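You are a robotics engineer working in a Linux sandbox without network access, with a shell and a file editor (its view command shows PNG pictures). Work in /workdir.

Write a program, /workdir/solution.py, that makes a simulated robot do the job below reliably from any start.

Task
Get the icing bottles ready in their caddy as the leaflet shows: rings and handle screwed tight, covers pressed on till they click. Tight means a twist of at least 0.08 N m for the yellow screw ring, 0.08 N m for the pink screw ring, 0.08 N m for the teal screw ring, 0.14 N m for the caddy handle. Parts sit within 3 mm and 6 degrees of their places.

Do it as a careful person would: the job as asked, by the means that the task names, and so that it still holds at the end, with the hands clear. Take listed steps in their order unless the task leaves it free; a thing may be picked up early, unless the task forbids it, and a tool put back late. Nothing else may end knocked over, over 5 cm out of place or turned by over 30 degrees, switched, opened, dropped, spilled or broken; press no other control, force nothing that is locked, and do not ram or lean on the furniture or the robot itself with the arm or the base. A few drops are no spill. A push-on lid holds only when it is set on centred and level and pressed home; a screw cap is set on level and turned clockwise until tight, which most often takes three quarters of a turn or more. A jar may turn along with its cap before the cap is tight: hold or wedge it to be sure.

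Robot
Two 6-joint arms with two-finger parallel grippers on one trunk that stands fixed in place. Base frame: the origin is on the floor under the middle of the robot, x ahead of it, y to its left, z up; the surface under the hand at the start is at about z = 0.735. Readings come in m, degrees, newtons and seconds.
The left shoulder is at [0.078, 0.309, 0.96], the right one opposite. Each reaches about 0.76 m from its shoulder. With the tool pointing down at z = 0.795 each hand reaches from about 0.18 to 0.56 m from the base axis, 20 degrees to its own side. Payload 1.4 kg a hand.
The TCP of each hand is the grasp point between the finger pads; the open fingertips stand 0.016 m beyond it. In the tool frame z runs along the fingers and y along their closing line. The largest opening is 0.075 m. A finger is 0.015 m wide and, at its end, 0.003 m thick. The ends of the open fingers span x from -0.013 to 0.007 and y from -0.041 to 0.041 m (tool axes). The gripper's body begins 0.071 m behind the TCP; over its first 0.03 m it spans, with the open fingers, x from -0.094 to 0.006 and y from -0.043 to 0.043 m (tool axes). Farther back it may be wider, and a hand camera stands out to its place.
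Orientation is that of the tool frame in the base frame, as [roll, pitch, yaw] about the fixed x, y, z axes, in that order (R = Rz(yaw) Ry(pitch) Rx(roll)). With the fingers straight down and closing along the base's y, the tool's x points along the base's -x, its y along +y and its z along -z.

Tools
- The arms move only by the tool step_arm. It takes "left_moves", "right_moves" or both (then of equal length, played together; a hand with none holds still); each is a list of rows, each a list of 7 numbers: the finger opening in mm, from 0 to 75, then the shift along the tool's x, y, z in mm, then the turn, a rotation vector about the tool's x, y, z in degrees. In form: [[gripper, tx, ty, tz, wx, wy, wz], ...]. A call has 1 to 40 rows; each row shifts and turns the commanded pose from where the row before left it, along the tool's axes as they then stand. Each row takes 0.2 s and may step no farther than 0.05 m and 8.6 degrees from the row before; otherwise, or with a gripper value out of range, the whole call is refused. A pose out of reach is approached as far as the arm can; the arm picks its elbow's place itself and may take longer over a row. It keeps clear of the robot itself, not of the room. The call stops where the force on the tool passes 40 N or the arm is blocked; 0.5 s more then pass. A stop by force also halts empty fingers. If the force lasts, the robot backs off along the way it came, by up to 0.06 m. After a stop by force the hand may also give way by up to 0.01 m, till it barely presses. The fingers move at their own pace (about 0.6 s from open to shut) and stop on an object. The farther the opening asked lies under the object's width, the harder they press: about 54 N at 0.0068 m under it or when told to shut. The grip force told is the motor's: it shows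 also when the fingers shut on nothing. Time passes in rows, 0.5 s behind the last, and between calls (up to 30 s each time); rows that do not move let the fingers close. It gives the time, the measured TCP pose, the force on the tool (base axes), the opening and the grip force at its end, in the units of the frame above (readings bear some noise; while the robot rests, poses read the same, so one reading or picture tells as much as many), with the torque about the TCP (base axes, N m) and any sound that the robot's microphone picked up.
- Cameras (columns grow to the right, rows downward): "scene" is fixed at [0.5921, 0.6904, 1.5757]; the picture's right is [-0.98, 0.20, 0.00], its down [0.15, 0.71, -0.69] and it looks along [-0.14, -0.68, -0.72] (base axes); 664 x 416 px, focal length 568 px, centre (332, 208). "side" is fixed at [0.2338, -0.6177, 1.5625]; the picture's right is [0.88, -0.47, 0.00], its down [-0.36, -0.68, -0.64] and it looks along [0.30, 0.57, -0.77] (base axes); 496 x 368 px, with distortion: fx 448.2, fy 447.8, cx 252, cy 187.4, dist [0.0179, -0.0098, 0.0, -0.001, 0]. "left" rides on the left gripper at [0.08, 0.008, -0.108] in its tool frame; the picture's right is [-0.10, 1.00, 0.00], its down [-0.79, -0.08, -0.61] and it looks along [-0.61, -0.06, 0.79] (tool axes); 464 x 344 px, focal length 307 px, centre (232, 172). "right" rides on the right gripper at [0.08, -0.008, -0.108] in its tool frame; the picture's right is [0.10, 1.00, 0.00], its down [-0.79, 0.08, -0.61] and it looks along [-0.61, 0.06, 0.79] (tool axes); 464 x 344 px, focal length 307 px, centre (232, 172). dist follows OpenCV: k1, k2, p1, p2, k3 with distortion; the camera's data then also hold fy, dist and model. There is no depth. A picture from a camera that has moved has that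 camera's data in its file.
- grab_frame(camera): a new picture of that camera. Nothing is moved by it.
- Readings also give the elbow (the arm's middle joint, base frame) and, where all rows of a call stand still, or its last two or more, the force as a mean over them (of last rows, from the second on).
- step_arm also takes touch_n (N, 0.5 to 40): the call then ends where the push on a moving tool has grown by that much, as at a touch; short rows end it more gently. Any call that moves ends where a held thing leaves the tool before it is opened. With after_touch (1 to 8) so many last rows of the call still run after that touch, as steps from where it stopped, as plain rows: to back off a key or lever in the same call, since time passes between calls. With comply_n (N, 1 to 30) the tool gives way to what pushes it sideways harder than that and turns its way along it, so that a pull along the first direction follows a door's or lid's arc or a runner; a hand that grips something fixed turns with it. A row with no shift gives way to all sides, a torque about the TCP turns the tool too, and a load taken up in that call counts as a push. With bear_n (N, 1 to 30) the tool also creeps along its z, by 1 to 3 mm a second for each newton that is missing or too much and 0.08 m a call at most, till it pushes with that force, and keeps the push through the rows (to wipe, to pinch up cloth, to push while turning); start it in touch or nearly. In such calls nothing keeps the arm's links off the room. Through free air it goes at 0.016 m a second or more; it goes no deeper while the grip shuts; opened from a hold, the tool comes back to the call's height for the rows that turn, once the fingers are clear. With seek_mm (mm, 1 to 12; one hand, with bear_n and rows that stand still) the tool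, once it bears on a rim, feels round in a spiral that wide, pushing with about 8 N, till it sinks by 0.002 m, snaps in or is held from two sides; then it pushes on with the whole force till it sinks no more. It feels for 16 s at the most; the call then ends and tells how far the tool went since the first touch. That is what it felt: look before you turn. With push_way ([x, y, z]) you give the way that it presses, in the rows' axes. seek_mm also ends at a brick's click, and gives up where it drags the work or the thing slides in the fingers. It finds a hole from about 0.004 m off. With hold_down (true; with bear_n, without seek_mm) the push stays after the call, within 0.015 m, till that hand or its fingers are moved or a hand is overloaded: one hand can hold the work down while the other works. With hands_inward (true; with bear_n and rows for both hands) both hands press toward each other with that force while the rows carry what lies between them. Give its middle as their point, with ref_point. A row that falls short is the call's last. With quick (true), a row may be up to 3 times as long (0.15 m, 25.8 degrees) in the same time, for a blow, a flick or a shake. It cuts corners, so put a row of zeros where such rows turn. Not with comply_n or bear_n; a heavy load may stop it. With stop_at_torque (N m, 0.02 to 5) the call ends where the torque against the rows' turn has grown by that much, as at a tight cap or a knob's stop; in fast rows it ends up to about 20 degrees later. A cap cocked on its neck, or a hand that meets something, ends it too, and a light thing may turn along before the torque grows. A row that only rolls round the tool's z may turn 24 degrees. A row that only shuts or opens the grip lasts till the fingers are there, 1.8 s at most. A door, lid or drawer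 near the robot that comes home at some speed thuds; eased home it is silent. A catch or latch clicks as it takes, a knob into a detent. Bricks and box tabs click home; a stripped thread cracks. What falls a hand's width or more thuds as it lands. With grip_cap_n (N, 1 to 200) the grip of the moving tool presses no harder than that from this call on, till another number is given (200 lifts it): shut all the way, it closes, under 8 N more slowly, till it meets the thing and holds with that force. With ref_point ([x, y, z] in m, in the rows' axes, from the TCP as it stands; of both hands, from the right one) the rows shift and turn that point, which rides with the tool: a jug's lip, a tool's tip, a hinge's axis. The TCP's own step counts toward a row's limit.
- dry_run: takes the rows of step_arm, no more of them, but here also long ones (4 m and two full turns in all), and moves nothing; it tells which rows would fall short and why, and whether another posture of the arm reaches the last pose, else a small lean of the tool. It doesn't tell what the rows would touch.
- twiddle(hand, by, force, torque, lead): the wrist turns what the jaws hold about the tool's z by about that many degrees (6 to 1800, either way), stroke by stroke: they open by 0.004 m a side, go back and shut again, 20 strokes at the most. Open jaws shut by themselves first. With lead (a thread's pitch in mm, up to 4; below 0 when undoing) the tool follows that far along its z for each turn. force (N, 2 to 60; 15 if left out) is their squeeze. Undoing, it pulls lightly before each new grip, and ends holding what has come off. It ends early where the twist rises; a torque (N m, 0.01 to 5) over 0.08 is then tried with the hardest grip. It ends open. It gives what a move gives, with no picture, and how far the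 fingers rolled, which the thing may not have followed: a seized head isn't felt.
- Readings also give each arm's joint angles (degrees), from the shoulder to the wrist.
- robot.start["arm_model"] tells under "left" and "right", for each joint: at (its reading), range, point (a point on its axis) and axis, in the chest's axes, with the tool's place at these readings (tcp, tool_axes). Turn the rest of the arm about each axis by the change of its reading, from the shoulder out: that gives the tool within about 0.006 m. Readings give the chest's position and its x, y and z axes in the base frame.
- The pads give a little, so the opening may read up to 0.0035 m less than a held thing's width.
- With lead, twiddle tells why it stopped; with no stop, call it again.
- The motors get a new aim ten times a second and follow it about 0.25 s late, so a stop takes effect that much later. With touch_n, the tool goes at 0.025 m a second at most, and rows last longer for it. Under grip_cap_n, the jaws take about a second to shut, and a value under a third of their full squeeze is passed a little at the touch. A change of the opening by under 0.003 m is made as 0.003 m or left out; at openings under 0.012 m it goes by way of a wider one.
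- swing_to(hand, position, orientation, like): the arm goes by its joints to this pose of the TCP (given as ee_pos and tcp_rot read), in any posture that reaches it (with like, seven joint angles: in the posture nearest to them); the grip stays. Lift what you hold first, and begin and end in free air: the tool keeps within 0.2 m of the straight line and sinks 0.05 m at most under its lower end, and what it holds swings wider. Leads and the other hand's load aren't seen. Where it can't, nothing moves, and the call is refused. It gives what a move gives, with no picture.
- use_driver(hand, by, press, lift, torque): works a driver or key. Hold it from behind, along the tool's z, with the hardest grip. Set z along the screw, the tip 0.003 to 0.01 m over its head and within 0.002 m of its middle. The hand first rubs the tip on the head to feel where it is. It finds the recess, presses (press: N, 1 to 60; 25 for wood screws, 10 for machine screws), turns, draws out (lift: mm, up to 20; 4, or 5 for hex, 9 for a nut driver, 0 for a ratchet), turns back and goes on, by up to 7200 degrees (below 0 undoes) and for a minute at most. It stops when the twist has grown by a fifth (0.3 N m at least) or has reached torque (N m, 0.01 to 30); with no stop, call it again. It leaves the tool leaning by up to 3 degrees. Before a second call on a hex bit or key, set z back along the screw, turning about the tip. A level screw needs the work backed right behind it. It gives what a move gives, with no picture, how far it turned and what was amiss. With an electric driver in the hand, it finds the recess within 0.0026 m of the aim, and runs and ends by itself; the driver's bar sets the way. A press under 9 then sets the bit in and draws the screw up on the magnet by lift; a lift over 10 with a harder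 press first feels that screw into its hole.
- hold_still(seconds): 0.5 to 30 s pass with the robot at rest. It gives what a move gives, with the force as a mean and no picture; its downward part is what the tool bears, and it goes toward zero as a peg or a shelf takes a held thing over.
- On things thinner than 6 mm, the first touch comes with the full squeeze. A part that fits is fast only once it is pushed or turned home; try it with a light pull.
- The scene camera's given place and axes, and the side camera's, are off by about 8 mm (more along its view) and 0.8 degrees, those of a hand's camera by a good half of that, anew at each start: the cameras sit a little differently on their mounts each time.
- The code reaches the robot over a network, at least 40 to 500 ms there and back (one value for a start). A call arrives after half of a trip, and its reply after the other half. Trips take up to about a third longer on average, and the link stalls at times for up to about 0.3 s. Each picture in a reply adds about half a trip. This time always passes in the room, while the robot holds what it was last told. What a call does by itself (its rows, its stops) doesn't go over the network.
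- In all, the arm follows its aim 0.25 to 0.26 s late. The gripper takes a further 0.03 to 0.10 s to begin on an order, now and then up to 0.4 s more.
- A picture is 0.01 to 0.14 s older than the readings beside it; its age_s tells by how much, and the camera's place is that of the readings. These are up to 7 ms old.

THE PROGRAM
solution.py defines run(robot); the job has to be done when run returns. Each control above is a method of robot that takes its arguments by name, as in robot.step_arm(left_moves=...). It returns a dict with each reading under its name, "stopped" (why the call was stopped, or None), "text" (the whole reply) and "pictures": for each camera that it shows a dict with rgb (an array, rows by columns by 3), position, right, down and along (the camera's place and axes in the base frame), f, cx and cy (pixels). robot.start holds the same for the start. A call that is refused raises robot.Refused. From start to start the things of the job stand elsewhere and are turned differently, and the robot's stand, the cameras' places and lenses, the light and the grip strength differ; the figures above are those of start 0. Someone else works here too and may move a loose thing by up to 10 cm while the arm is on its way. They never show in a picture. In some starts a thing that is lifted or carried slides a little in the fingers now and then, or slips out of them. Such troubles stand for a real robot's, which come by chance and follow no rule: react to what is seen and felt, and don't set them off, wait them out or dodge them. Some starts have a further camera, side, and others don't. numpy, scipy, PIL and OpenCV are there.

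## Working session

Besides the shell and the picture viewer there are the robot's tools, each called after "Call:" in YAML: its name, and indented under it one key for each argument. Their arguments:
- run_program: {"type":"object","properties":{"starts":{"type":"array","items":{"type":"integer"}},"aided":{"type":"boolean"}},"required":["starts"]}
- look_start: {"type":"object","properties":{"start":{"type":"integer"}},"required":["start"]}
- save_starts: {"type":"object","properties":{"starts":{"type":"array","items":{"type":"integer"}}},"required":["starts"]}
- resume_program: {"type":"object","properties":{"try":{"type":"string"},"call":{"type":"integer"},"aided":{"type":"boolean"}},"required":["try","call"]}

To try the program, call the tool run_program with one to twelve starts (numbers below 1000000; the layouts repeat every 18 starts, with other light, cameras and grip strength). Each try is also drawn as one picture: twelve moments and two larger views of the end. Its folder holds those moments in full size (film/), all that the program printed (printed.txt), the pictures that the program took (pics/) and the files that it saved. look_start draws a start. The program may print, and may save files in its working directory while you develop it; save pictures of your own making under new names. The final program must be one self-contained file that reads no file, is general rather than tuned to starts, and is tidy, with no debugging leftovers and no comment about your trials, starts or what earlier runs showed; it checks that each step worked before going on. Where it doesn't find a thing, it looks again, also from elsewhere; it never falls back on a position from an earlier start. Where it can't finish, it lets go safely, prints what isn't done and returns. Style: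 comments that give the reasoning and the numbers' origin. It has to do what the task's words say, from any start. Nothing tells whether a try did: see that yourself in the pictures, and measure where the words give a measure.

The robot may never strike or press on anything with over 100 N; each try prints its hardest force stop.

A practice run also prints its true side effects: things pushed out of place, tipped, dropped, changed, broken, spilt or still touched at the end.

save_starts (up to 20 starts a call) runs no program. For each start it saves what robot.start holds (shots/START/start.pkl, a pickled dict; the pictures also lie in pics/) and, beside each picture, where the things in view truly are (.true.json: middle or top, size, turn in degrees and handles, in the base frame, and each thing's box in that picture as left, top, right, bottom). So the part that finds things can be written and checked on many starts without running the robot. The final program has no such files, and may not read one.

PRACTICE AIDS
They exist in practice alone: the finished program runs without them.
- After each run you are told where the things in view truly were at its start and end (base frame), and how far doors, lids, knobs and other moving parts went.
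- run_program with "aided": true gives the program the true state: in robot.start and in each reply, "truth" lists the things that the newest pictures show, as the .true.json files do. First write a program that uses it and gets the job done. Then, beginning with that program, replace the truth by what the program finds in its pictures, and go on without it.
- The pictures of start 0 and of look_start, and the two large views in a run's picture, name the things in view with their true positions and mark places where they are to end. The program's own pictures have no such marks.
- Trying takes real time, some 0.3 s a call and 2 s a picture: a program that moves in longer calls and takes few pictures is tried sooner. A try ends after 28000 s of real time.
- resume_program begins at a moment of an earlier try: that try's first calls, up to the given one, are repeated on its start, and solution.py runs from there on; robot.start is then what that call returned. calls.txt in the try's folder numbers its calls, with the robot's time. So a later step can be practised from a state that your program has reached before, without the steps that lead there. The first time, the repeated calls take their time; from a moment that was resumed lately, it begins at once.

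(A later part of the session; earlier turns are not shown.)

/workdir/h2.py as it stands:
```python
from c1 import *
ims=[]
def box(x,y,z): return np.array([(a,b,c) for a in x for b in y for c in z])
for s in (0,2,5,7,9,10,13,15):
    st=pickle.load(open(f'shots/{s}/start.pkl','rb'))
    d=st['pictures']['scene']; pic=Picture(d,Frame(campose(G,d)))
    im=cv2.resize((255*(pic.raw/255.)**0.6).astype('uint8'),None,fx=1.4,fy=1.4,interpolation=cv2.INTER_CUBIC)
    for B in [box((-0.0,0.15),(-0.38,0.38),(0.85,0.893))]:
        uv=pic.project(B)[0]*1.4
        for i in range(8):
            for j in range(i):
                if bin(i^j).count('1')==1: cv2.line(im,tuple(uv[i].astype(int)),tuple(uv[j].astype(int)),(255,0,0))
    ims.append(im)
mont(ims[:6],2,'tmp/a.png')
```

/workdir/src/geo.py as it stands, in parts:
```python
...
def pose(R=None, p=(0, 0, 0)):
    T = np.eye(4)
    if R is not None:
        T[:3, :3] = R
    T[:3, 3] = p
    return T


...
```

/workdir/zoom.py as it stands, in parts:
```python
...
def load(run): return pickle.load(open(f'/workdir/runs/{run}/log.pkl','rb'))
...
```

```bash
cd /workdir && cat src/expbase.py src/exp2.py g5base.py c1.py c2.py s2.py && python3 truths.py | head -60
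```

```text
def read_pose(r,h):
    return pose(Rotation.from_euler('xyz',r[h+'_tcp_rot'],degrees=True).as_matrix(),r[h+'_ee_pos'])
class Arm:
    def __init__(s,robot,h):
        s.robot,s.h=robot,h; s.cmd=read_pose(robot.start,h); s.r=robot.start; s.g=75
    def rows(s,T,mm=40,deg=8):
        dp=T[:3,3]-s.cmd[:3,3]; w=logrot(s.cmd[:3,:3].T@T[:3,:3])
        n=max(1,math.ceil(np.linalg.norm(dp)*1000/mm),math.ceil(np.degrees(np.linalg.norm(w))/deg))
        out=[];R=s.cmd[:3,:3]
        for i in range(n):
            out.append([s.g]+list(R.T@dp/n*1000)+list(np.degrees(w/n))); R=R@rotvec(w/n)
        return out
    def go(s,T,**k):
        rows=s.rows(T,k.pop('mm',40),k.pop('deg',8))+[[s.g,0,0,0,0,0,0]]*k.pop('rest',0)
        s.r=s.robot.step_arm(**{s.h+'_moves':[[float(x) for x in r] for r in rows]},**k); s.cmd=T.copy()
        s.robot.note('cmd',(s.h,s.cmd.copy()))
        if 'out of reach' in s.r['text'] or s.r['stopped']:
            print('short',s.r['stopped'],[x for x in s.r['text'].split('\n') if 'out of reach' in x]); s.cmd=read_pose(s.r,s.h); s.robot.note('short')
        return s.r
    def snap(s,tag,cam=None):
        s.robot.note('snap',tag)
        return s.robot.grab_frame(camera=cam or s.h)
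def cam_in_tool(h):
    sg=1 if h=='right' else -1
    along=unit([-0.6093,0.0595*sg,0.7907]); right=unit([0.0975*sg,0.9952,0]); right=unit(right-along*(right@along))
    return pose(np.column_stack([right,np.cross(along,right),along]),(0.08,-0.008*sg,-0.108))
def view(h,target,dist,heading,tilt,px=(232,110),roll=0):
    R=tool_rot(np.radians(heading),np.radians(tilt))@rot_z(np.radians(roll)); C=cam_in_tool(h)
    d=R@C[:3,:3]@unit([(px[0]-232)/307,(px[1]-172)/307,1])
    return pose(R,np.asarray(target)-dist*d-R@C[:3,3])
def ok(h,T):
    q=ik(h,T)
    return q is not None and (q>LOW+0.08).all() and (q<HIGH-0.08).all() and q[2]>np.radians(35)
def run(robot):
    robot=Spy(robot)
    try: main(robot)
    except Exception: _tb.print_exc()
    robot.save()
def main(robot):
    A={h:Arm(robot,h) for h in('left','right')}
    tr=robot.start['truth']
    cad=[np.array(t['centre']) for t in tr if t['name']=='bottle caddy'][0]
    home={'left':pose(tool_rot(0,0),(0.28,0.45,1.0)),'right':pose(tool_rot(0,0),(0.28,-0.45,1.0))}
    rng=np.random.default_rng(1)
    for h in A: A[h].go(home[h])
    def clear(T):
        return all(apply(T,p)[2]>0.89 and apply(T,p)[0]>0.24 for p in [(0,0.04,0.016),(0,-0.04,0.016),(0.08,0,-0.108),(-0.09,0,-0.07)])
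    for h in A:
        a=A[h]; az=np.degrees(np.arctan2(cad[1]-BASE[h][1],cad[0]-BASE[h][0]))
        Ts=[]
        while len(Ts)<36:
            T=view(h,cad,rng.uniform(0.2,0.38),az+rng.uniform(-60,60),rng.uniform(-20,45),(232+rng.uniform(-40,40),rng.uniform(50,110)),rng.uniform(-30,30))
            if ok(h,T) and clear(T): Ts.append(T)
        cur=Ts.pop(0)
        while True:
            a.go(cur); a.snap('rand')
            if not Ts: break
            k=np.argsort([np.abs(ik(h,T)-ik(h,cur)).sum() for T in Ts])[min(len(Ts)-1,rng.integers(3))]
            cur=Ts.pop(k)
        for d in np.arange(0.2,0.5,0.01):
            T=view(h,cad,d,az,15,(232,80))
            if ok(h,T) and clear(T) and T[2,3]>0.91: break
        a.go(T); q0=ik(h,T)
        for j in range(6):
            amp=[0.6,0.6,0.6,1.5,1.5,1.5][j]
            for k in [3,2,1,0,-1,-2,-3,-2,-1,0,1,2,3,0]:
                q=q0.copy(); q[j]+=np.radians(amp*k); a.go(fk(h,q)); a.snap('joint%d'%j)
        a.go(pose(tool_rot(0,0),(0.45,0.15*SIDE[h]*-1,0.89)))
        for g in (75,60,45,30,20,12,0,75):
            a.g=g; a.go(a.cmd,rest=2); a.snap('open%d'%g)
        a.go(pose(tool_rot(0,0),(0.4,0.2*SIDE[h]*-1,0.95))); a.go(home[h])
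from dev import *
from scipy.optimize import least_squares
G=lib('geo','fit0'); globals().update(G)
recs=pickle.load(open('tmp/recs.pkl','rb'))
np.set_printoptions(precision=2)
CAD={12:(0.332,0.055),1:(0.44,0.035),3:(0.427,0.005),7:(0.44,-0.065)}
def cam_in_tool(h):
    sg=1 if h=='right' else -1
    along=unit([-0.6093,0.0595*sg,0.7907]); right=unit([0.0975*sg,0.9952,0]); right=unit(right-along*(right@along))
    return pose(np.column_stack([right,np.cross(along,right),along]),(0.08,-0.008*sg,-0.108))
def tw(x): return pose(rotvec(np.array(x[3:6])*DEG),np.array(x[:3])*MM)
def grav(h,q):
    F=fk_frames(h,q); s=SIDE[h]
    axes=[F[0][:3,2]*s,F[1][:3,1],F[2][:3,1],F[3][:3,1],-s*F[4][:3,0],-s*F[5][:3,2]]
    coms=[(1,1.4,(0,0,0.13)),(2,1.0,(0.12,0,0.05)),(3,0.45,(0,0,-0.05)),(4,0.4,(0,0,-0.01)),(5,0.6,(-0.005,0,-0.08))]
    return np.array([sum(np.cross(apply(F[k],c)-F[j][:3,3],(0,0,-9.8*m))@axes[j] for k,m,c in coms if k>=j) for j in range(6)])
from dev import *
import time
G=lib('geo','vis'); globals().update(G)
def caddy_shape(p):
    R,H,py,ph,pc,hy,hr,px,py2,sr,st,sh,dz=p
    S=[Piece(lathe([(R,0),(R,H)],96),'any')]
    for at in ((0,py),(-px,-py2),(px,-py2)):
        S.append(Piece(octagons([(ph,pc,H-dz)],at),'any',UP))
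    S.append(Piece(lathe([(hr,H-dz)],24,(0,-hy)),'dark',UP))
    S.append(Piece(lathe([(sr,H),(sr,sh),(st,42)],16),'any'))
    return S
def rp(r,h): return pose(Rotation.from_euler('xyz',r[h+'_tcp_rot'],degrees=True).as_matrix(),r[h+'_ee_pos'])
p=[94,27.5,52,22.8,3.3,68,6.3,45.03,26,3.7,2.2,39.3,0.5]
W,MT=pickle.load(open('tmp/mounts.pkl','rb'))
RD=pickle.load(open('tmp/rand.pkl','rb'))
if __name__=='__main__':
  print(camera_mount('left'),camera_mount('right'))
  recs=[];groups=[];cads=[]
  for s in RD:
    st=pickle.load(open(f'shots/{s}/start.pkl','rb'))
    t=[t for t in RD[s][0][4] if t['name']=='bottle caddy'][0]
    cad=Frame(pose(rot_z(t['yaw']*DEG),t['centre'][:2]+[0.735]),shape=caddy_shape(p)); cads.append(cad)
    corr={}
    for h,cmd,last,d,_ in RD[s]:
        M0=inv(rp(st,h))@campose(G,st['pictures'][h])
        P=campose(G,d)@inv(M0)
        tool=Frame(P,mm=15,deg=4)
        if h in corr: tool.local=P@corr[h]
        pic=Picture(d,Frame(MT[s,h],tool)); pic.hiders=[Frame(np.eye(4),tool,hand_shape(0.075))]
        r=fit([(pic,cad)],reaches=(30,20,12,8,6,4,3,2) if h not in corr else (14,10,8,6,4,3,2)); sc=r[0][4].mean()
        if sc>0.45: corr[h]=inv(P)@tool.local
        recs.append(dict(s=s,h=h,cmd=cmd,read=rp(last,h),P=P,tool=tool,sc=sc))
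        if sc>0.45 and len(recs)%3==0: groups.append([(pic,cad)])
  print(np.percentile([r['sc'] for r in recs],[1,5,25,50,75]))
  def setshape(p):
    S=caddy_shape(p)
    for c in cads: c.shape=S
  for r in recs: r['true']=r.pop('tool').local.copy()
  pickle.dump(recs,open('tmp/recs2.pkl','wb'))
  p=bundle(G,groups,setshape,p,[1,2,3,4,5,6,7,8,9,10,11,12],rounds=3,reaches=(3,2))
  mont([overlay(G,g[0][0],[g[0][1]],out=464,box='auto') for g in groups[::8]],4,'tmp/a.png')
from c1 import *
from scipy.optimize import least_squares
np.set_printoptions(precision=2)
recs=pickle.load(open('tmp/recs2.pkl','rb'))
from g5base import grav,tw,CAD
out={}
for s in RD:
  R=[r for r in recs if r['s']==s and r['sc']>0.45]
  for r in R:
      h=r['h']; r['qq']=ik(h,r['P']); r['g']=grav(h,r['qq']); r['dir']=np.clip((ik(h,r['cmd'])-r['qq'])/(0.3*DEG),-1,1)
  c=np.r_[CAD[s],0.76]
  def res(x,mode,prior=True):
    out=[]
    for r in R:
        h=r['h']; y=x[3:33] if h=='left' else x[33:63]
        q=r['qq']+y[:6]*DEG
        if 'b' in mode: q=q-y[6:12]*DEG*r['dir']
        if 'g' in mode: q=q+y[12:18]*DEG*r['g']
        T=fk(h,q)
        if 'm' in mode: T=T@tw(y[18:24])
        if 'B' in mode: T=pose(p=BASE[h])@tw(y[24:30])@pose(p=-BASE[h])@T
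        T=pose(p=c)@tw([x[0],x[1],0,0,0,x[2]])@pose(p=-c)@T
        E=T@inv(r['true'])
        out.append(np.r_[(apply(E,c)-c)/MM,logrot(E[:3,:3])/DEG*4])
    out=np.array(out)
    sg=np.r_[[1.5,1.5,1.5,3,3,3],[.3]*6,[.5]*6,[2,2,2,1,1,1],[3,3,3,1,1,1]]
    return np.r_[out.ravel()/0.5,x[:3]/[5,5,2],x[3:]/np.tile(sg,2)] if prior else out
  print('==',s,[sum(r['h']==h for r in R) for h in('left','right')])
  for mode in ('','b','bg','bm','bB','bgmB'):
    x=least_squares(res,np.zeros(63),args=(mode,),loss='soft_l1').x; o=res(x,mode,False)
    print('%5s'%mode,'rms',np.sqrt((o**2).mean(0))/[1,1,1,4,4,4],'world',x[:3],'off',x[3:9],x[33:39])
    if mode=='b': print('      b',x[9:15],x[39:45]); out[s]=x
    if mode=='bg': print('      g',x[15:21],x[45:51])
    if mode=='bm': print('      m',x[21:27],x[51:57])
    if mode=='bB': print('      B',x[27:33],x[57:63])
pickle.dump(out,open('tmp/cal.pkl','wb'))
from s1 import *
import sys
which=sys.argv[1]
def nozzle(p): 
    r0,z0,r1,r2,z2,r3=p; return [Piece(lathe([(r0,0),(r0,z0)]),'any'),Piece(lathe([(r1,z0-0.5),(r2,z2),(r3,34)]),'any')]
def ring(p):
    r0,h,rh,c=p; return [Piece(lathe([(r0,0),(r0,h-c),(r0-c,h)]),'any'),Piece(lathe([(rh,h)]),'any',UP)]
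def cover(p):
    r0,r1,z1,r2,z2,r3,h,ri=p; return [Piece(lathe([(r0,0),(r1,z1),(r2,z2),(r3,h)]),'any'),Piece(lathe([(ri,0)]),'dark',-UP)]
def bottle(p):
    a,c,z1,a2,c2,z2,rn,z3,r4,r5,z5,b=p
    return [Piece(octagons([(a-b,c,0),(a,c,b),(a,c,z1),(a2,c2,z2)]),'any'),Piece(lathe([(rn,z2-1),(rn,z3)]),'any'),Piece(lathe([(r4,z3-1),(r5,z5)]),'any')]
def handle(p):
    rs,zs,rt,k0,zk0,k1,zk1,zk2,k3,L,zs2=p
    return [Piece(lathe([(rs,0),(rs,zs),(rt,zs2)]),'any'),Piece(lathe([(rt,5),(rt,150)]),'any'),Piece(lathe([(k0,zk0),(k1,zk1),(k1,zk2),(k3,L)]),'any')]
def brush(p):
    r0,z1,r1,z2,r2,z3,r3,r4=p
    return [Piece(lathe([(r0,36),(r0,z1)]),'any'),Piece(lathe([(r1,z1-1),(r1,z2)]),'any'),Piece(lathe([(r4,z2-1),(r2,z3),(r3,112)]),'any')]
spec={'noz':(nozzle,[10.7,1.2,9,8.5,12,2.6],['noz'],'piping nozzle',[0,1,2,3,4,5]),
 'ring':(ring,[16.3,16,9.5,0.5],['ring'],'pink screw ring',[0,1,2,3]),
 'cov':(cover,[12.3,12.3,12,8.5,29.5,7,31,10],['cov'],'nozzle cover',[0,1,2,3,4,5,7]),
 'bot':(bottle,[22,3.5,74,15,2.5,82,11,94,7,6,102,1],['yb'],'yellow icing bottle',[1,2,3,4,5,6,7,8,9,10,11]),
 'han':(handle,[7.2,16,6,10,136,15,142,156,10,163,19],['handle_'],'caddy handle',[0,1,2,3,4,5,6,7,8,10]),
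 'bru':(brush,[5.5,72,5.2,90,5,98,1,4.5],['brush','handle_'],'nozzle brush',[0,1,2,3,4,5,6,7])}
mk,p,pre,name,free=spec[which]; groups=[];bodies=[]
for s,tag,pic,tr in pictures(pre):
    ts=[t for t in tr if t['name']==name]
    if not ts: continue
    t=min(ts,key=lambda t:np.linalg.norm(pic.project(np.array(t['centre']))[0]-(232,100)))
    c=np.array(t['centre']); 
    if which in('cov','han'):
        R=rot_z(t['yaw']*DEG)@rot_y(t['tilt']*DEG); best=None
        for yaw in range(0,360,90):
            R=rot_z((t['yaw']+yaw)*DEG)@rot_y(t['tilt']*DEG)
            base=Frame(pose(p=c),mm=(6,6,0.5),deg=(0,0,2)); b=Frame(pose(R,-R[:,2]*(0.0155 if which=='cov' else 0.0815)),base,mk(p))
            d=coarse2(pic,b)
            if d is None: continue
            base.local[:3,3]+=d; base.prior=base.local.copy(); r=fit([(pic,b)],reaches=(5,3,2)); sc=r[0][4].mean() if r[0] else 0
            if best is None or sc>best[0]: best=(sc,b,yaw)
        if best is None: continue
        sc,b,yaw=best; print(s,tag,yaw,round(sc,2))
    else:
        b=Frame(pose(rot_z(t['yaw']*DEG),np.r_[c[:2],t['foot_top_z'][0]]),None,mk(p),mm=(6,6,0.3),deg=(0,0,2 if which=='bot' else 0))
        d=coarse2(pic,b)
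        if d is None: continue
        b.local[:3,3]+=d; b.prior=b.local.copy(); r=fit([(pic,b)],reaches=(5,3,2)); sc=r[0][4].mean() if r[0] else 0
    if sc>0.25: groups.append([(pic,b)]); bodies.append(b)
def setshape(p):
    S=mk(p)
    for b in bodies: b.shape=S
p=bundle(G,groups,setshape,p,free,rounds=6,reaches=(3,2))
mont([overlay(G,g[0][0],[g[0][1]],out=310,box='auto') for g in groups[:12]],6,'tmp/s_%s.png'%which)
--- 0
pinkB 0.642 0.082 y37 | tealB 0.454 0.198 y18 | yellowB 0.538 0.289 y-37 | brush 0.391 0.295 y-90 | caddy 0.490 0.035 y-90 | C 0.351 -0.110 y19 t97 | C 0.421 -0.244 y32 t97 | C 0.485 -0.286 y154 t97 | H 0.307 0.151 y-128 t87 | N 0.662 -0.210 y56 | N 0.633 0.207 y69 | N 0.712 -0.297 y48 | pinkR 0.394 -0.316 y-30 | tealR 0.433 -0.163 y-159 | white guide ring 0.385 -0.420 y-90 | yellowR 0.597 -0.165 y-16 z [0.735, 0.777]
--- 1
pinkB 0.424 -0.130 y-127 | tealB 0.574 -0.069 y-88 | yellowB 0.593 0.101 y-18 | brush 0.341 0.295 y-90 | caddy 0.440 0.035 y-90 | C 0.471 -0.245 y-129 t97 | C 0.263 -0.062 y38 t97 | C 0.540 -0.231 y147 t97 | H 0.412 0.200 y-8 t87 | N 0.471 -0.196 y-153 | N 0.239 -0.212 y-127 | N 0.304 -0.107 y-91 | pinkR 0.350 -0.202 y-102 | tealR 0.395 -0.275 y-119 | white guide ring 0.335 -0.420 y-90 | yellowR 0.296 0.056 y115 z [0.735, 0.777]
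--- 2
pinkB 0.357 0.186 y-158 | tealB 0.620 0.192 y104 | yellowB 0.469 0.181 y-53 | brush 0.441 0.295 y-90 | caddy 0.540 0.035 y-90 | C 0.343 -0.121 y36 t97 | C 0.491 -0.232 y-112 t97 | C 0.725 0.049 y-112 t97 | H 0.625 0.324 y41 t87 | N 0.339 0.022 y3 | N 0.381 -0.010 y-84 | N 0.388 0.050 y57 | pinkR 0.379 -0.242 y173 | tealR 0.732 -0.206 y177 | white guide ring 0.435 -0.420 y-90 | yellowR 0.608 -0.296 y62 z [0.735, 0.777]
--- 3
pinkB 0.271 0.083 y63 | tealB 0.418 0.198 y119 | yellowB 0.338 0.195 y-12 | brush 0.341 0.295 y-90 | caddy 0.427 0.005 y-85 | C 0.608 -0.079 y-95 t97 | C 0.413 -0.181 y24 t97 | C 0.361 -0.177 y-4 t97 | H 0.604 0.203 y119 t87 | N 0.494 0.180 y108 | N 0.519 -0.311 y51 | N 0.564 0.107 y-172 | pinkR 0.307 -0.264 y-118 | tealR 0.283 -0.072 y-73 | white guide ring 0.335 -0.420 y-90 | yellowR 0.496 -0.147 y180 z [0.735, 0.777]
--- 4
pinkB 0.445 -0.101 y-140 | tealB 0.749 -0.152 y-137 | yellowB 0.401 0.090 y-66 | brush 0.491 0.245 y-90 | caddy 0.595 -0.001 y-92 | C 0.524 -0.364 y9 t97 | C 0.668 -0.130 y179 t97 | C 0.579 -0.351 y-4 t97 | H 0.597 0.164 y15 t87 | N 0.603 -0.281 y-31 | N 0.425 -0.328 y168 | N 0.412 -0.016 y-32 | pinkR 0.491 -0.243 y-85 | tealR 0.458 -0.385 y-147 | white guide ring 0.485 -0.470 y-90 | yellowR 0.629 -0.214 y-88 z [0.735, 0.777]
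--- 5
pinkB 0.336 0.260 y33 | tealB 0.514 0.270 y-67 | yellowB 0.654 0.314 y-9 | brush 0.391 0.345 y-90 | caddy 0.522 0.120 y-84 | C 0.339 -0.036 y-154 t97 | C 0.475 -0.219 y-30 t97 | C 0.491 -0.064 y122 t97 | H 0.661 0.128 y-92 t87 | N 0.636 -0.086 y26 | N 0.311 0.130 y30 | N 0.564 -0.202 y-117 | pinkR 0.317 -0.166 y16 | tealR 0.514 -0.146 y-83 | white guide ring 0.385 -0.370 y-90 | yellowR 0.662 -0.144 y-33 z [0.735, 0.777]
--- 6
pinkB 0.296 0.105 y-14 | tealB 0.532 0.324 y-82 | yellowB 0.362 0.307 y-86 | brush 0.391 0.395 y-90 | caddy 0.490 0.135 y-90 | C 0.624 0.093 y123 t97 | C 0.477 -0.085 y-174 t97 | C 0.356 -0.147 y33 t97 | H 0.662 0.201 y-58 t87 | N 0.360 0.251 y-171 | N 0.628 -0.226 y75 | N 0.558 -0.249 y122 | pinkR 0.535 -0.132 y-170 | tealR 0.304 -0.114 y-180 | white guide ring 0.385 -0.320 y-90 | yellowR 0.355 0.101 y-179 z [0.735, 0.777]
--- 7
pinkB 0.249 0.113 y38 | tealB 0.448 0.120 y10 | yellowB 0.566 0.187 y122 | brush 0.341 0.195 y-90 | caddy 0.440 -0.065 y-90 | C 0.623 -0.140 y-5 t97 | C 0.525 -0.271 y85 t97 | C 0.289 -0.235 y-154 t97 | H 0.350 0.113 y-47 t87 | N 0.629 -0.317 y24 | N 0.249 -0.358 y115 | N 0.480 -0.207 y-119 | pinkR 0.283 -0.157 y-71 | tealR 0.403 -0.301 y-116 | white guide ring 0.335 -0.520 y-90 | yellowR 0.606 -0.041 y67 z [0.735, 0.777]
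--- 8
pinkB 0.326 0.216 y110 | tealB 0.661 0.338 y47 | yellowB 0.536 0.276 y-72 | brush 0.391 0.345 y-90 | caddy 0.520 0.086 y-91 | C 0.406 -0.194 y-141 t97 | C 0.426 -0.073 y173 t97 | C 0.573 -0.184 y-65 t97 | H 0.342 0.104 y32 t87 | N 0.412 0.253 y-171 | N 0.387 -0.124 y176 | N 0.318 -0.296 y8 | pinkR 0.655 0.167 y-148 | tealR 0.371 -0.069 y-70 | white guide ring 0.385 -0.370 y-90 | yellowR 0.604 -0.122 y-177 z [0.735, 0.777]
--- 9
pinkB 0.467 0.250 y-145 | tealB 0.679 0.029 y4 | yellowB 0.570 0.348 y-50 | brush 0.391 0.345 y-90 | caddy 0.490 0.085 y-90 | C 0.559 -0.082 y173 t97 | C 0.483 -0.057 y-138 t97 | C 0.335 -0.138 y-15 t97 | H 0.675 0.262 y82 t87 | N 0.302 0.098 y153 | N 0.684 -0.067 y57 | N 0.450 -0.197 y-49 | pinkR 0.352 0.154 y22 | tealR 0.354 0.033 y78 | white guide ring 0.385 -0.370 y-90 | yellowR 0.592 -0.253 y144 z [0.735, 0.777]
--- 10
pinkB 0.414 0.227 y-96 | tealB 0.298 0.228 y175 | yellowB 0.622 0.250 y-45 | brush 0.391 0.295 y-90 | caddy 0.510 0.048 y-88 | C 0.439 -0.153 y-60 t97 | C 0.535 -0.086 y4 t97 | C 0.558 -0.325 y18 t97 | H 0.329 0.023 y80 t87 | N 0.554 0.204 y67 | N 0.436 -0.232 y71 | N 0.495 -0.197 y117 | pinkR 0.646 -0.023 y114 | tealR 0.319 0.144 y45 | white guide ring 0.385 -0.420 y-90 | yellowR 0.588 -0.171 y158 z [0.735, 0.777]
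--- 11
pinkB 0.324 0.150 y23 | tealB 0.309 0.236 y-5 | yellowB 0.631 0.198 y-123 | brush 0.391 0.295 y-90 | caddy 0.483 0.034 y-92 | C 0.541 -0.183 y154 t97 | C 0.347 -0.112 y-36 t97 | C 0.356 -0.229 y26 t97 | H 0.504 0.278 y-105 t87 | N 0.475 -0.341 y69 | N 0.526 -0.104 y-19 | N 0.593 -0.184 y-126 | pinkR 0.445 -0.222 y-106 | tealR 0.629 -0.097 y-1 | white guide ring 0.385 -0.420 y-90 | yellowR 0.629 0.088 y-144 z [0.735, 0.777]
--- 12
pinkB 0.522 0.071 y168 | tealB 0.627 0.027 y156 | yellowB 0.500 0.260 y151 | brush 0.341 0.245 y-90 | caddy 0.332 0.055 y63 | C 0.420 -0.339 y176 t97 | C 0.481 -0.300 y39 t97 | C 0.540 -0.040 y-110 t97 | H 0.381 0.293 y155 t87 | N 0.428 -0.252 y38 | N 0.531 -0.158 y162 | N 0.317 -0.284 y-115 | pinkR 0.275 -0.176 y-139 | tealR 0.585 -0.127 y-24 | white guide ring 0.335 -0.470 y-90 | yellowR 0.308 -0.379 y-177 z [0.735, 0.777]
--- 13
pinkB 0.319 0.193 y111 | tealB 0.322 0.450 y-26 | yellowB 0.356 0.292 y11 | brush 0.391 0.395 y-90 | caddy 0.493 0.149 y-85 | C 0.460 -0.051 y-99 t97 | C 0.460 -0.102 y147 t97 | C 0.365 -0.175 y-14 t97 | H 0.650 0.314 y7 t87 | N 0.328 0.094 y116 | N 0.359 -0.011 y169 | N 0.636 0.193 y47 | pinkR 0.527 -0.150 y-3 | tealR 0.606 -0.115 y8 | white guide ring 0.385 -0.320 y-90 | yellowR 0.510 -0.247 y89 z [0.735, 0.777]
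--- 14
pinkB 0.611 0.275 y-30 | tealB 0.423 0.462 y-63 | yellowB 0.395 0.232 y-71 | brush 0.391 0.395 y-90 | caddy 0.489 0.088 y-94 | C 0.309 0.132 y-161 t97 | C 0.671 -0.145 y-164 t97 | C 0.413 -0.046 y145 t97 | H 0.309 0.260 y72 t87 | N 0.440 0.340 y3 | N 0.698 0.167 y93 | N 0.515 0.342 y-100 | pinkR 0.471 -0.163 y149 | tealR 0.415 -0.239 y-4 | white guide ring 0.385 -0.320 y-90 | yellowR 0.587 -0.055 y96 z [0.735, 0.777]
--- 15
pinkB 0.670 0.104 y-40 | tealB 0.587 -0.275 y-176 | yellowB 0.510 0.231 y29 | brush 0.391 0.195 y-90 | caddy 0.490 -0.065 y-90 | C 0.427 -0.356 y-93 t97 | C 0.339 -0.288 y-167 t97 | C 0.642 -0.091 y160 t97 | H 0.298 -0.011 y112 t91 | N 0.434 -0.282 y115 | N 0.495 -0.411 y42 | N 0.330 -0.184 y-121 | pinkR 0.587 -0.400 y-103 | tealR 0.420 -0.200 y137 | white guide ring 0.385 -0.520 y-90 | yellowR 0.630 -0.015 y123 z [0.735, 0.777]
--- 16
pinkB 0.430 0.236 y-104 | tealB 0.379 -0.042 y-58 | yellowB 0.547 0.326 y-106 | brush 0.441 0.295 y-90 | caddy 0.531 0.039 y-89 | C 0.552 -0.347 y117 t97 | C 0.401 -0.358 y173 t97 | C 0.512 -0.190 y-171 t97 | H 0.653 0.276 y-51 t87 | N 0.486 0.184 y165 | N 0.672 -0.160 y-109 | N 0.693 0.088 y-73 | pinkR 0.566 -0.169 y172 | tealR 0.392 -0.119 y138 | white guide ring 0.435 -0.420 y-90 | yellowR 0.406 -0.190 y159 z [0.735, 0.777]
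--- 17
pinkB 0.486 0.077 y-83 | tealB 0.290 -0.082 y35 | yellowB 0.695 0.172 y-143 | brush 0.341 0.195 y-90 | caddy 0.507 -0.068 y-93 | C 0.462 -0.208 y-115 t97 | C 0.564 -0.223 y156 t97 | C 0.317 -0.378 y-169 t97 | H 0.524 0.209 y6 t87 | N 0.384 -0.285 y-82 | N 0.516 -0.310 y55 | N 0.386 -0.412 y16 | pinkR 0.491 -0.439 y73 | tealR 0.352 -0.206 y167 | white guide ring 0.335 -0.520 y-90 | yellowR 0.273 0.009 y-168 z [0.735, 0.777]
```

View /workdir/start0/pics/000_scene.png

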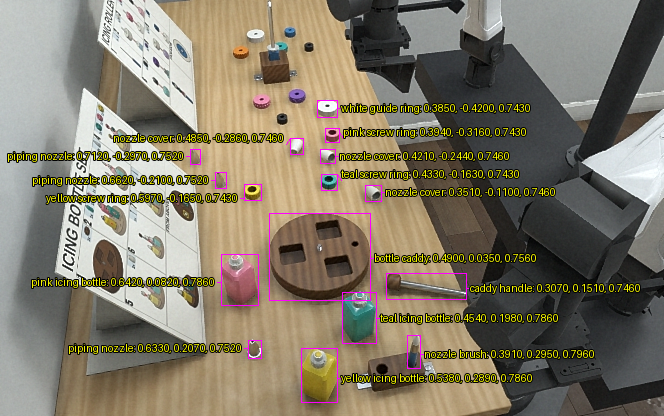

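```bash
cd /workdir && cat mont.py zoom.py f1.py && ls runs/003_start0/pics | head -50 && python3 -c "
import pickle
st=pickle.load(open('shots/0/start.pkl','rb'))
print(st.keys()); print(st['text'][:1500])"
```

```text
import sys, numpy as np
from PIL import Image, ImageDraw
def mont(files, cols, out, scale=1, labels=None):
    ims=[Image.open(f).convert('RGB') if isinstance(f,str) else Image.fromarray(f) for f in files]
    ims=[im.resize((int(im.width*scale),int(im.height*scale)),Image.LANCZOS) for im in ims]
    w=max(i.width for i in ims); h=max(i.height for i in ims)
    rows=(len(ims)+cols-1)//cols
    M=Image.new('RGB',(w*cols,h*rows))
    for k,im in enumerate(ims):
        d=ImageDraw.Draw(im)
        lab=labels[k] if labels else (files[k][-30:] if isinstance(files[k],str) else str(k))
        d.text((3,3),lab,fill=(255,0,0))
        M.paste(im,((k%cols)*w,(k//cols)*h))
    M.save(out)
if __name__=='__main__':
    mont(sys.argv[4:],int(sys.argv[2]),sys.argv[1],float(sys.argv[3]))
import pickle,cv2,numpy as np
from mont import mont
def load(run): return pickle.load(open(f'/workdir/runs/{run}/log.pkl','rb'))
def pic(l): return list(l[1]['pictures'].values())[0]
def crop(im,cx,cy,w,h,out=480):
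    s=out/w
    M=np.array([[s,0,-(cx-w/2)*s],[0,s,-(cy-h/2)*s]])
    return cv2.warpAffine(np.ascontiguousarray(im),M,(out,int(h*s)),flags=cv2.INTER_CUBIC)
from g5base import *
from scipy.sparse import lil_matrix
FG=pickle.load(open('tmp/fg.pkl','rb'))
groups=[dict(s=s,h=h,M0=cam_in_tool(h),pics=[(w,Picture(d,Frame(np.eye(4)))) for w,d in pics]) for s,h,M,pics in FG]
# wire: (x,t,z) from inner base, round the tip, to the outer base
W=np.array([(-55,1,-40),(-40,0.5,-22),(-24,0,-1),(-9,0,16),(6,0,16),(6,2.5,16),(6,6.5,-11),(6,22,-49)],float)
def wire(W,s,w): return np.column_stack([W[:,0],s*(W[:,1]+w*500),W[:,2]])*MM
def proj(P,M,k=0):
    Q=apply(inv(M),P); return Q[:,:2]/Q[:,2:]*306.9*(1+k)+(231.5,171.5)
X=np.zeros((len(groups),7))
def measure(reach):
    data=[]
    for gi,g in enumerate(groups):
        M=g['M0']@tw(X[gi])
        for w,pic in g['pics']:
            lum=pic.rgb.mean(2)
            for s in(1,-1):
                uv=proj(wire(W,s,w),M,X[gi,6]/100)
                for k in range(len(W)-1):
                    e=uv[k+1]-uv[k]; L=np.linalg.norm(e); n=s*np.array([e[1],-e[0]])/L
                    t=np.arange(1.0,L-1,2.0)/L if L>5 else np.array([0.5])
                    p=uv[k]+t[:,None]*e; ss=np.arange(-reach-1,reach+1.1,0.25)
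                    line=pic.sample(p[:,None]+n*ss[:,None],lum); d=line[:,4:]-line[:,:-4]
                    j=d.argmax(1).clip(1,d.shape[1]-2); i=np.arange(len(j)); a,b,c=d[i,j-1],d[i,j],d[i,j+1]
                    at=ss[2:-2][j]+0.25*np.clip(0.5*(a-c)/np.minimum(a-2*b+c,-1e-6),-1,1)
                    okk=(b>18)&(line[:,0]<110)
                    data.append((gi,w,s,k,(p+n*at[:,None])[okk]))
    return data
free=[(0,0),(0,1),(1,0),(1,1),(2,0),(2,1),(2,2),(3,0),(3,2),(5,1),(6,0),(6,1),(6,2),(7,0),(7,1)]
W0=W.copy()
def resid(W,X,data):
    out=[];cache={}
    for gi,w,s,k,p in data:
        if (gi,w,s) not in cache: cache[gi,w,s]=proj(wire(W,s,w),groups[gi]['M0']@tw(X[gi]),X[gi,6]/100)
        uv=cache[gi,w,s]; e=uv[k+1]-uv[k]; out.append((p-uv[k])@np.array([e[1],-e[0]])/np.linalg.norm(e))
    return np.concatenate(out)
sx=np.array([4,4,5,.5,.5,.5,0.02])
for it,reach in enumerate([30,22,16,12,8,6,4,3,3,2,2,2]):
    data=measure(reach); gid=np.concatenate([np.full(len(d[4]),d[0]) for d in data])
    for sub in range(2):
        r=resid(W,X,data); wt=1/(1+(r/(reach*0.25))**2)/0.5**2/4
        J=np.zeros((len(r),X.size+len(free)))
        for a in range(7):
            Y=X.copy(); Y[:,a]+=0.01; J[np.arange(len(r)),gid*7+a]=(resid(W,Y,data)-r)/0.01
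        for j,f in enumerate(free):
            V=W.copy(); V[f]+=0.01; J[:,X.size+j]=(resid(V,X,data)-r)/0.01
        sig=np.r_[np.tile(sx,len(X)),np.full(len(free),0.01 if it<3 else 3)]; cur=np.r_[X.ravel(),[W[f]-W0[f] for f in free]]
        H=J.T@(J*wt[:,None])+np.diag(1/sig**2); d=np.linalg.solve(H,-J.T@(wt*r)-cur/sig**2)
        X+=d[:X.size].reshape(X.shape)
        for j,f in enumerate(free): W[f]+=d[X.size+j]
    print(reach,np.median(np.abs(r)),len(r))
print(W); print('mean',X.mean(0),'sd',X.std(0)); sd=np.sqrt(np.diag(np.linalg.inv(H))); print(sd[:7],sd[70:77],sd[X.size:])
for g,x in list(zip(groups,X))[:14]: print(g['s'],g['h'],x)
pickle.dump((W,{(g['s'],g['h']):g['M0']@tw(x) for g,x in zip(groups,X)}),open('tmp/mounts.pkl','wb'))
ims=[]
for gi in (0,3,9,12):
    g=groups[gi]; w,pic=g['pics'][0]; im=cv2.resize((255*(pic.raw/255.)**0.6).astype('uint8'),None,fx=2,fy=2,interpolation=cv2.INTER_CUBIC)
    for s in(1,-1): cv2.polylines(im,[((proj(wire(W,s,w),g['M0']@tw(X[gi]))*2+0.5)*16).astype(np.int32)],False,(255,0,0),1,cv2.LINE_AA,4)
    ims.append(np.ascontiguousarray(im[::-1,::-1][:460]))
mont(ims,2,'tmp/a.png')
000_left.json
000_left.png
000_right.json
000_right.png
000_scene.json
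000_scene.png
000_side.json
000_side.png
004_right.json
004_right.png
006_right.json
006_right.png
009_right.json
009_right.png
011_right.json
011_right.png
013_right.json
013_right.png
017_left.json
017_left.png
019_left.json
019_left.png
021_left.json
021_left.png
dict_keys(['stopped', 'text', 'time_s', 'left_ee_pos', 'left_tcp_rot', 'left_contact_force', 'left_wrist_torque', 'left_width', 'left_grip_force', 'left_joint angles', 'left_elbow', 'right_ee_pos', 'right_tcp_rot', 'right_contact_force', 'right_wrist_torque', 'right_width', 'right_grip_force', 'right_joint angles', 'right_elbow', 'chest position', 'chest axes', 'pictures', 'arm_model'])
time_s: 0.0
left_ee_pos: [0.2808, 0.4342, 0.9992]
left_tcp_rot: [179.6, -1.2, -179.1]
left_contact_force: [0.1, 0.3, 0.5]
left_wrist_torque: [0.05, 0.02, 0.0]
left_width: 0.0751
left_grip_force: 0.1
left_joint angles: [-26.5, 6.3, 0.0, 93.7, 80.8, 90.9, -25.6]
left_elbow: [0.104, 0.322, 1.222]
right_ee_pos: [0.3013, -0.141, 1.0093]
right_tcp_rot: [178.6, 0.1, -179.3]
right_contact_force: [0.5, 0.2, 1.1]
right_wrist_torque: [0.06, 0.01, 0.02]
right_width: 0.0751
right_grip_force: 0.1
right_joint angles: [28.6, 11.7, 0.0, 85.0, 82.6, 88.8, 27.9]
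right_elbow: [0.124, -0.265, 1.219]
chest position: [-0.0001, -0.0, 0.9598]
chest axes: [[1.0, 0.0004, 0.0], [-0.0004, 1.0, 0.0], [0.0, 0.0, 1.0]]
```

View /workdir/tmp/s_noz.png

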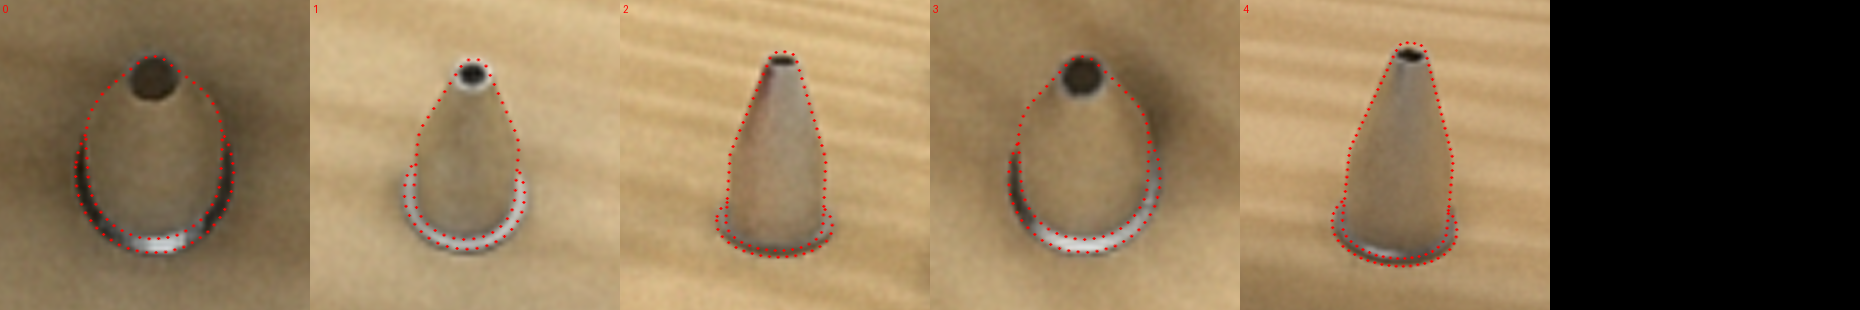

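View /workdir/tmp/s_bot.png

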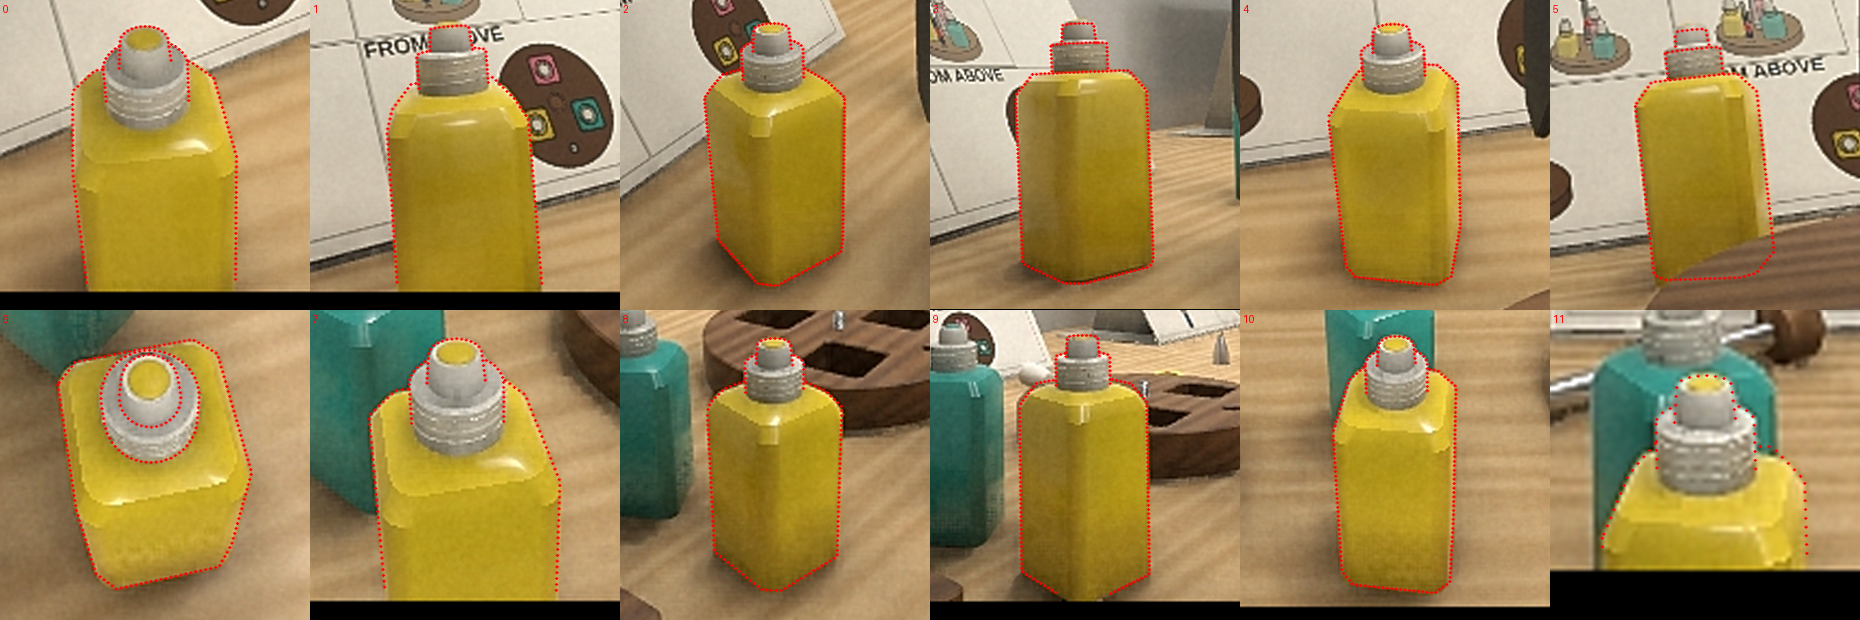

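```bash
cd /workdir && df -h . | tail -1 && mkdir -p old && mv c1.py c2.py f1.py f2.py g*.py h1.py h2.py k1.py kin0.py s1.py s2.py t_kin.py v1.py x1.py x2.py old/ && cp -r src old/src && cp dev.py old/ && rm src/exp*.py src/fit0.py tmp/fg.pkl tmp/fingers.pkl
cat > src/a_geo.py <<'EOF'
import math

import cv2
import numpy as np
from scipy.spatial import ConvexHull
from scipy.spatial.transform import Rotation

MM = 0.001
DEG = math.pi / 180
TABLE_Z = 0.735
UP = np.array([0.0, 0.0, 1.0])
X, Y, Z = 0, 1, 2


# ---------------------------------------------------------------- poses (4x4, also in stacks)

def unit(v):
    return np.asarray(v, float) / np.linalg.norm(v, axis=-1, keepdims=True)


def norm(v):
    return np.linalg.norm(v, axis=-1)


def wrap(angle, period=2 * math.pi):
    return (angle + period / 2) % period - period / 2


def shift(x=0, y=0, z=0):
    T = np.zeros(np.broadcast(x, y, z).shape + (4, 4)) + np.eye(4)
    T[..., X, 3], T[..., Y, 3], T[..., Z, 3] = x, y, z
    return T


def turn(axis, angle):
    T = np.zeros(np.shape(angle) + (4, 4)) + np.eye(4)
    i, j = (axis + 1) % 3, (axis + 2) % 3
    T[..., i, i] = T[..., j, j] = np.cos(angle)
    T[..., j, i] = np.sin(angle)
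    T[..., i, j] = -T[..., j, i]
    return T


def nudge(step):
    """The pose for a shift and a rotation vector."""
    T = shift(*step[:3])
    T[:3, :3] = cv2.Rodrigues(np.asarray(step[3:], float))[0]
    return T


def step_of(T):
    """The shift and the rotation vector of a pose."""
    return np.concatenate([T[..., :3, 3], Rotation.from_matrix(T[..., :3, :3]).as_rotvec()], -1)


def inv(T):
    return np.linalg.inv(T)


def apply(T, points):
    origin = T[..., :3, 3] if np.ndim(points) == 1 else T[..., None, :3, 3]
    return np.asarray(points) @ T[..., :3, :3].swapaxes(-1, -2) + origin


def grid(*axes):
    """Every combination of the given values, as one flat array per axis."""
    return [a.ravel() for a in np.meshgrid(*axes, indexing="ij")]


def bearing(v):
    return np.arctan2(v[..., Y], v[..., X])


TOOL_DOWN = turn(Y, math.pi)


def leaning(heading, lean):
    """The tool with its closing line level and its fingers leaning from straight down toward heading."""
    return turn(Z, heading) @ turn(Y, -np.asarray(lean)) @ TOOL_DOWN


# ---------------------------------------------------------------- the arms' kinematics

BASE = {"left": np.array([0.06, 0.3, 0.96]), "right": np.array([0.06, -0.3, 0.96])}
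SIDE = {"left": -1.0, "right": 1.0}
UPPER, FORE, FORE_BEND = 0.264, math.hypot(0.245, 0.06), math.atan2(0.06, 0.245)
LOW = np.radians([-148, -88, 2, -88, 2, -118])
HIGH = np.radians([173, 118, 175, 88, 178, 118])


def links(hand, q):
    """The frames after each joint, and last the tool's."""
    s = SIDE[hand]
    frames = [shift(*BASE[hand]) @ turn(Z, s * q[..., 0])]
    for link in (shift(0.02) @ turn(Y, q[..., 1]),
                 shift(0, 0, UPPER) @ turn(Y, q[..., 2] - math.pi / 2),
                 shift(0.245, 0, 0.06) @ turn(Y, q[..., 3] - math.pi / 2),
                 shift(0, 0, -0.074) @ turn(X, -s * (q[..., 4] - math.pi / 2)),
                 turn(Z, -s * q[..., 5]),
                 shift(-0.044, 0, -0.1663) @ TOOL_DOWN):
        frames.append(frames[-1] @ link)
    return frames


def fk(hand, q):
    return links(hand, q)[-1]


def ik(hand, T):
    """Joint angles for a tool pose, elbow up; NaN where it is out of reach."""
    w = apply(T, (-0.044, 0, -0.1663)) - BASE[hand]
    azimuth = bearing(w)
    M = turn(Z, -azimuth) @ T @ TOOL_DOWN
    pitch = np.arctan2(M[..., 0, 2], M[..., 2, 2])
    swing = -np.arcsin(np.clip(M[..., 1, 2], -1, 1))
    roll = np.arctan2(M[..., 1, 0], M[..., 1, 1])
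    out, up = norm(w[..., :2]) - 0.02 + 0.074 * np.sin(pitch), w[..., Z] + 0.074 * np.cos(pitch)
    c = (out ** 2 + up ** 2 - UPPER ** 2 - FORE ** 2) / (2 * UPPER * FORE)
    bend = np.arccos(np.where(np.abs(c) <= 1, c, np.nan))
    shoulder = np.arctan2(out, up) - np.arctan2(FORE * np.sin(bend), UPPER + FORE * np.cos(bend))
    elbow, s = bend + FORE_BEND, SIDE[hand]
    return np.stack([s * azimuth, shoulder, elbow, math.pi + pitch - shoulder - elbow, math.pi / 2 - s * swing, -s * roll], -1)


def joint_room(q):
    """How far the nearest joint is from its limit, or the elbow from straight (rad); below 0 if out of reach."""
    room = np.minimum(np.minimum(q - LOW, HIGH - q).min(-1), (q[..., 2] - FORE_BEND - 8 * DEG) / 2)
    return np.nan_to_num(room, nan=-1.0)


def joint_twists(hand, q):
    """Motion of the tool per radian of each joint: rows 0-2 the shift at the origin, rows 3-5 the turn."""
    frames, s = links(hand, q), SIDE[hand]
    axes = np.array([k * f[:3, i] for f, i, k in zip(frames, (Z, Y, Y, Y, X, Z), (s, 1, 1, 1, -s, -s))])
    return np.vstack([np.cross([f[:3, 3] for f in frames[:6]], axes).T, axes.T])


def joint_torques(hand, q, point, force, torque=(0, 0, 0)):
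    return joint_twists(hand, q).T @ np.r_[force, np.cross(point, force) + torque]


EOF
cat > t1.py <<'EOF'
import numpy as np
G={};exec(open('src/a_geo.py').read(),G);O={};exec(open('old/src/geo.py').read(),O)
r=np.random.default_rng(0)
for h in('left','right'):
    q=np.radians([10,20,90,50,80,10])+r.normal(size=(5,6))*0.3
    T=G['fk'](h,q); print(max(np.abs(T[i]-O['fk'](h,q[i])).max() for i in range(5)), np.abs(G['ik'](h,T)-q).max(), np.abs(G['ik'](h,T[0])-q[0]).max())
print(np.abs(G['leaning'](0.3,0.4)[:3,:3]-O['tool_rot'](0.3,0.4)).max())
import time;t=time.time()
for i in range(100): G['fk']('left',q[0])
print((time.time()-t)*10,'ms')
EOF
python3 t1.py; python3 - <<'EOF'
import pickle
st=pickle.load(open('/workdir/shots/0/start.pkl','rb'))
print(st['arm_model']['left'])
EOF
sed -n 1,12p runs/005_start1/calls.txt | cut -c1-250; ls runs/005_start1/pics | head -12
```

```text
/dev/vda        252G  2.6G   79G   4% /
1.249000902703301e-16 1.3322676295501878e-15 8.881784197001252e-16
1.1796119636642288e-16 8.881784197001252e-16 2.220446049250313e-16
1.1102230246251565e-16
0.058193206787109375 ms
{'at': [-26.47, 6.34, 0.0, 93.72, 80.83, 90.9, -25.58], 'range': [[-148.0, 173.0], [-88.0, 118.0], [0.0, 0.0], [2.0, 175.0], [-88.0, 88.0], [2.0, 178.0], [-118.0, 118.0]], 'point': [[0.06, 0.3, -0.0409], [0.0779, 0.3089, 0.0], [0.0779, 0.3089, 0.0], [0.104, 0.3219, 0.2624], [0.3293, 0.4341, 0.2787], [0.3636, 0.4512, 0.2041], [0.3276, 0.4339, 0.1694]], 'axis': [[0.0, 0.0, -1.0], [-0.4458, 0.8951, 0.0], [0.0, 0.0, 0.0], [-0.4458, 0.8951, 0.0], [-0.4458, 0.8951, 0.0], [0.895, 0.4457, -0.0155], [0.0209, -0.0072, 0.9998]], 'slides': [False, False, False, False, False, False, False], 'tcp': [0.2808, 0.4341, 0.0393], 'tool_axes': [[-0.9997, -0.0155, 0.0207], [-0.0154, 0.9999, 0.0075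], [-0.0209, 0.0072, -0.9998]]}
1 1.0 s step_arm
2 2.7 s step_arm
3 5.2 s step_arm
4 5.3 s grab_frame
5 6.5 s step_arm
6 6.5 s grab_frame
7 7.7 s step_arm
8 7.8 s grab_frame
9 8.8 s step_arm
10 8.9 s grab_frame
11 10.1 s step_arm
12 10.1 s grab_frame
000_left.json
000_left.png
000_right.json
000_right.png
000_scene.json
000_scene.png
000_side.json
000_side.png
005_left.json
005_left.png
007_left.json
007_left.png
```

```bash
cd /workdir && ls . src old | head -80 && python3 t1.py && sed -n 1,60p old/s1.py
```

```text
.:
dev.py
mont.py
old
pics
runs
shots
solution.py
src
start0
t1.py
tmp
truths.py
zoom.py

old:
c1.py
c2.py
dev.py
f1.py
f2.py
g1.py
g10.py
g11.py
g2.py
g3.py
g4.py
g5.py
g5base.py
g6.py
g7.py
g8.py
g9.py
h1.py
h2.py
k1.py
kin0.py
s1.py
s2.py
src
t_kin.py
v1.py
x1.py
x2.py

src:
a_geo.py
geo.py
spy.py
vis.py
1.249000902703301e-16 1.3322676295501878e-15 8.881784197001252e-16
1.1796119636642288e-16 8.881784197001252e-16 2.220446049250313e-16
1.1102230246251565e-16
0.054514408111572266 ms
from c1 import *
CAL=pickle.load(open('tmp/cal.pkl','rb'))
def pictures(prefixes):
    for s in (12,1,3):
        st=pickle.load(open(f'shots/{s}/start.pkl','rb'))
        for l in load('004_start%d'%s):
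            if not any(l[0].startswith(p) for p in prefixes): continue
            (h,d),=l[1]['pictures'].items()
            M0=inv(rp(st,h))@campose(G,st['pictures'][h]); x=CAL[s]; y=x[3:33] if h=='left' else x[33:63]
            q=ik(h,campose(G,d)@inv(M0))
            tool=Frame(fk(h,q+y[:6]*DEG),mm=1.5,deg=0.3); pic=Picture(d,Frame(MT[s,h],tool)); pic.hiders=[Frame(np.eye(4),tool,hand_shape(0.075))]
            yield s,l[0],pic,l[1]['truth']
def rest_pose(t,height):
    R=rot_z(t['yaw']*DEG)@rot_y(t['tilt']*DEG)
    return R,np.array(t['centre'])
def coarse2(pic,body,R=16):
    P,N,K=outline(pic,body,spacing=3)
    if len(P)<5: return
    uv,z=pic.project(apply(body.T,P))
    L=np.log(pic.rgb+25); gx=cv2.GaussianBlur(cv2.Sobel(L,cv2.CV_32F,1,0)/8,(0,0),1.0); gy=cv2.GaussianBlur(cv2.Sobel(L,cv2.CV_32F,0,1)/8,(0,0),1.0)
    sh=np.mgrid[-R:R+1,-R:R+1].reshape(2,-1).T.astype(float); q=uv[None]+sh[:,None]
    g=np.linalg.norm(pic.sample(q,gx)*N[None,:,:1]+pic.sample(q,gy)*N[None,:,1:],axis=2)
    s=sh[np.minimum(g,0.05).sum(1).argmax()]
    c=apply(body.T,P.mean(0)); u=pic.project(c)[0]
    return pic.on_level(u+s,c[2])-c
```

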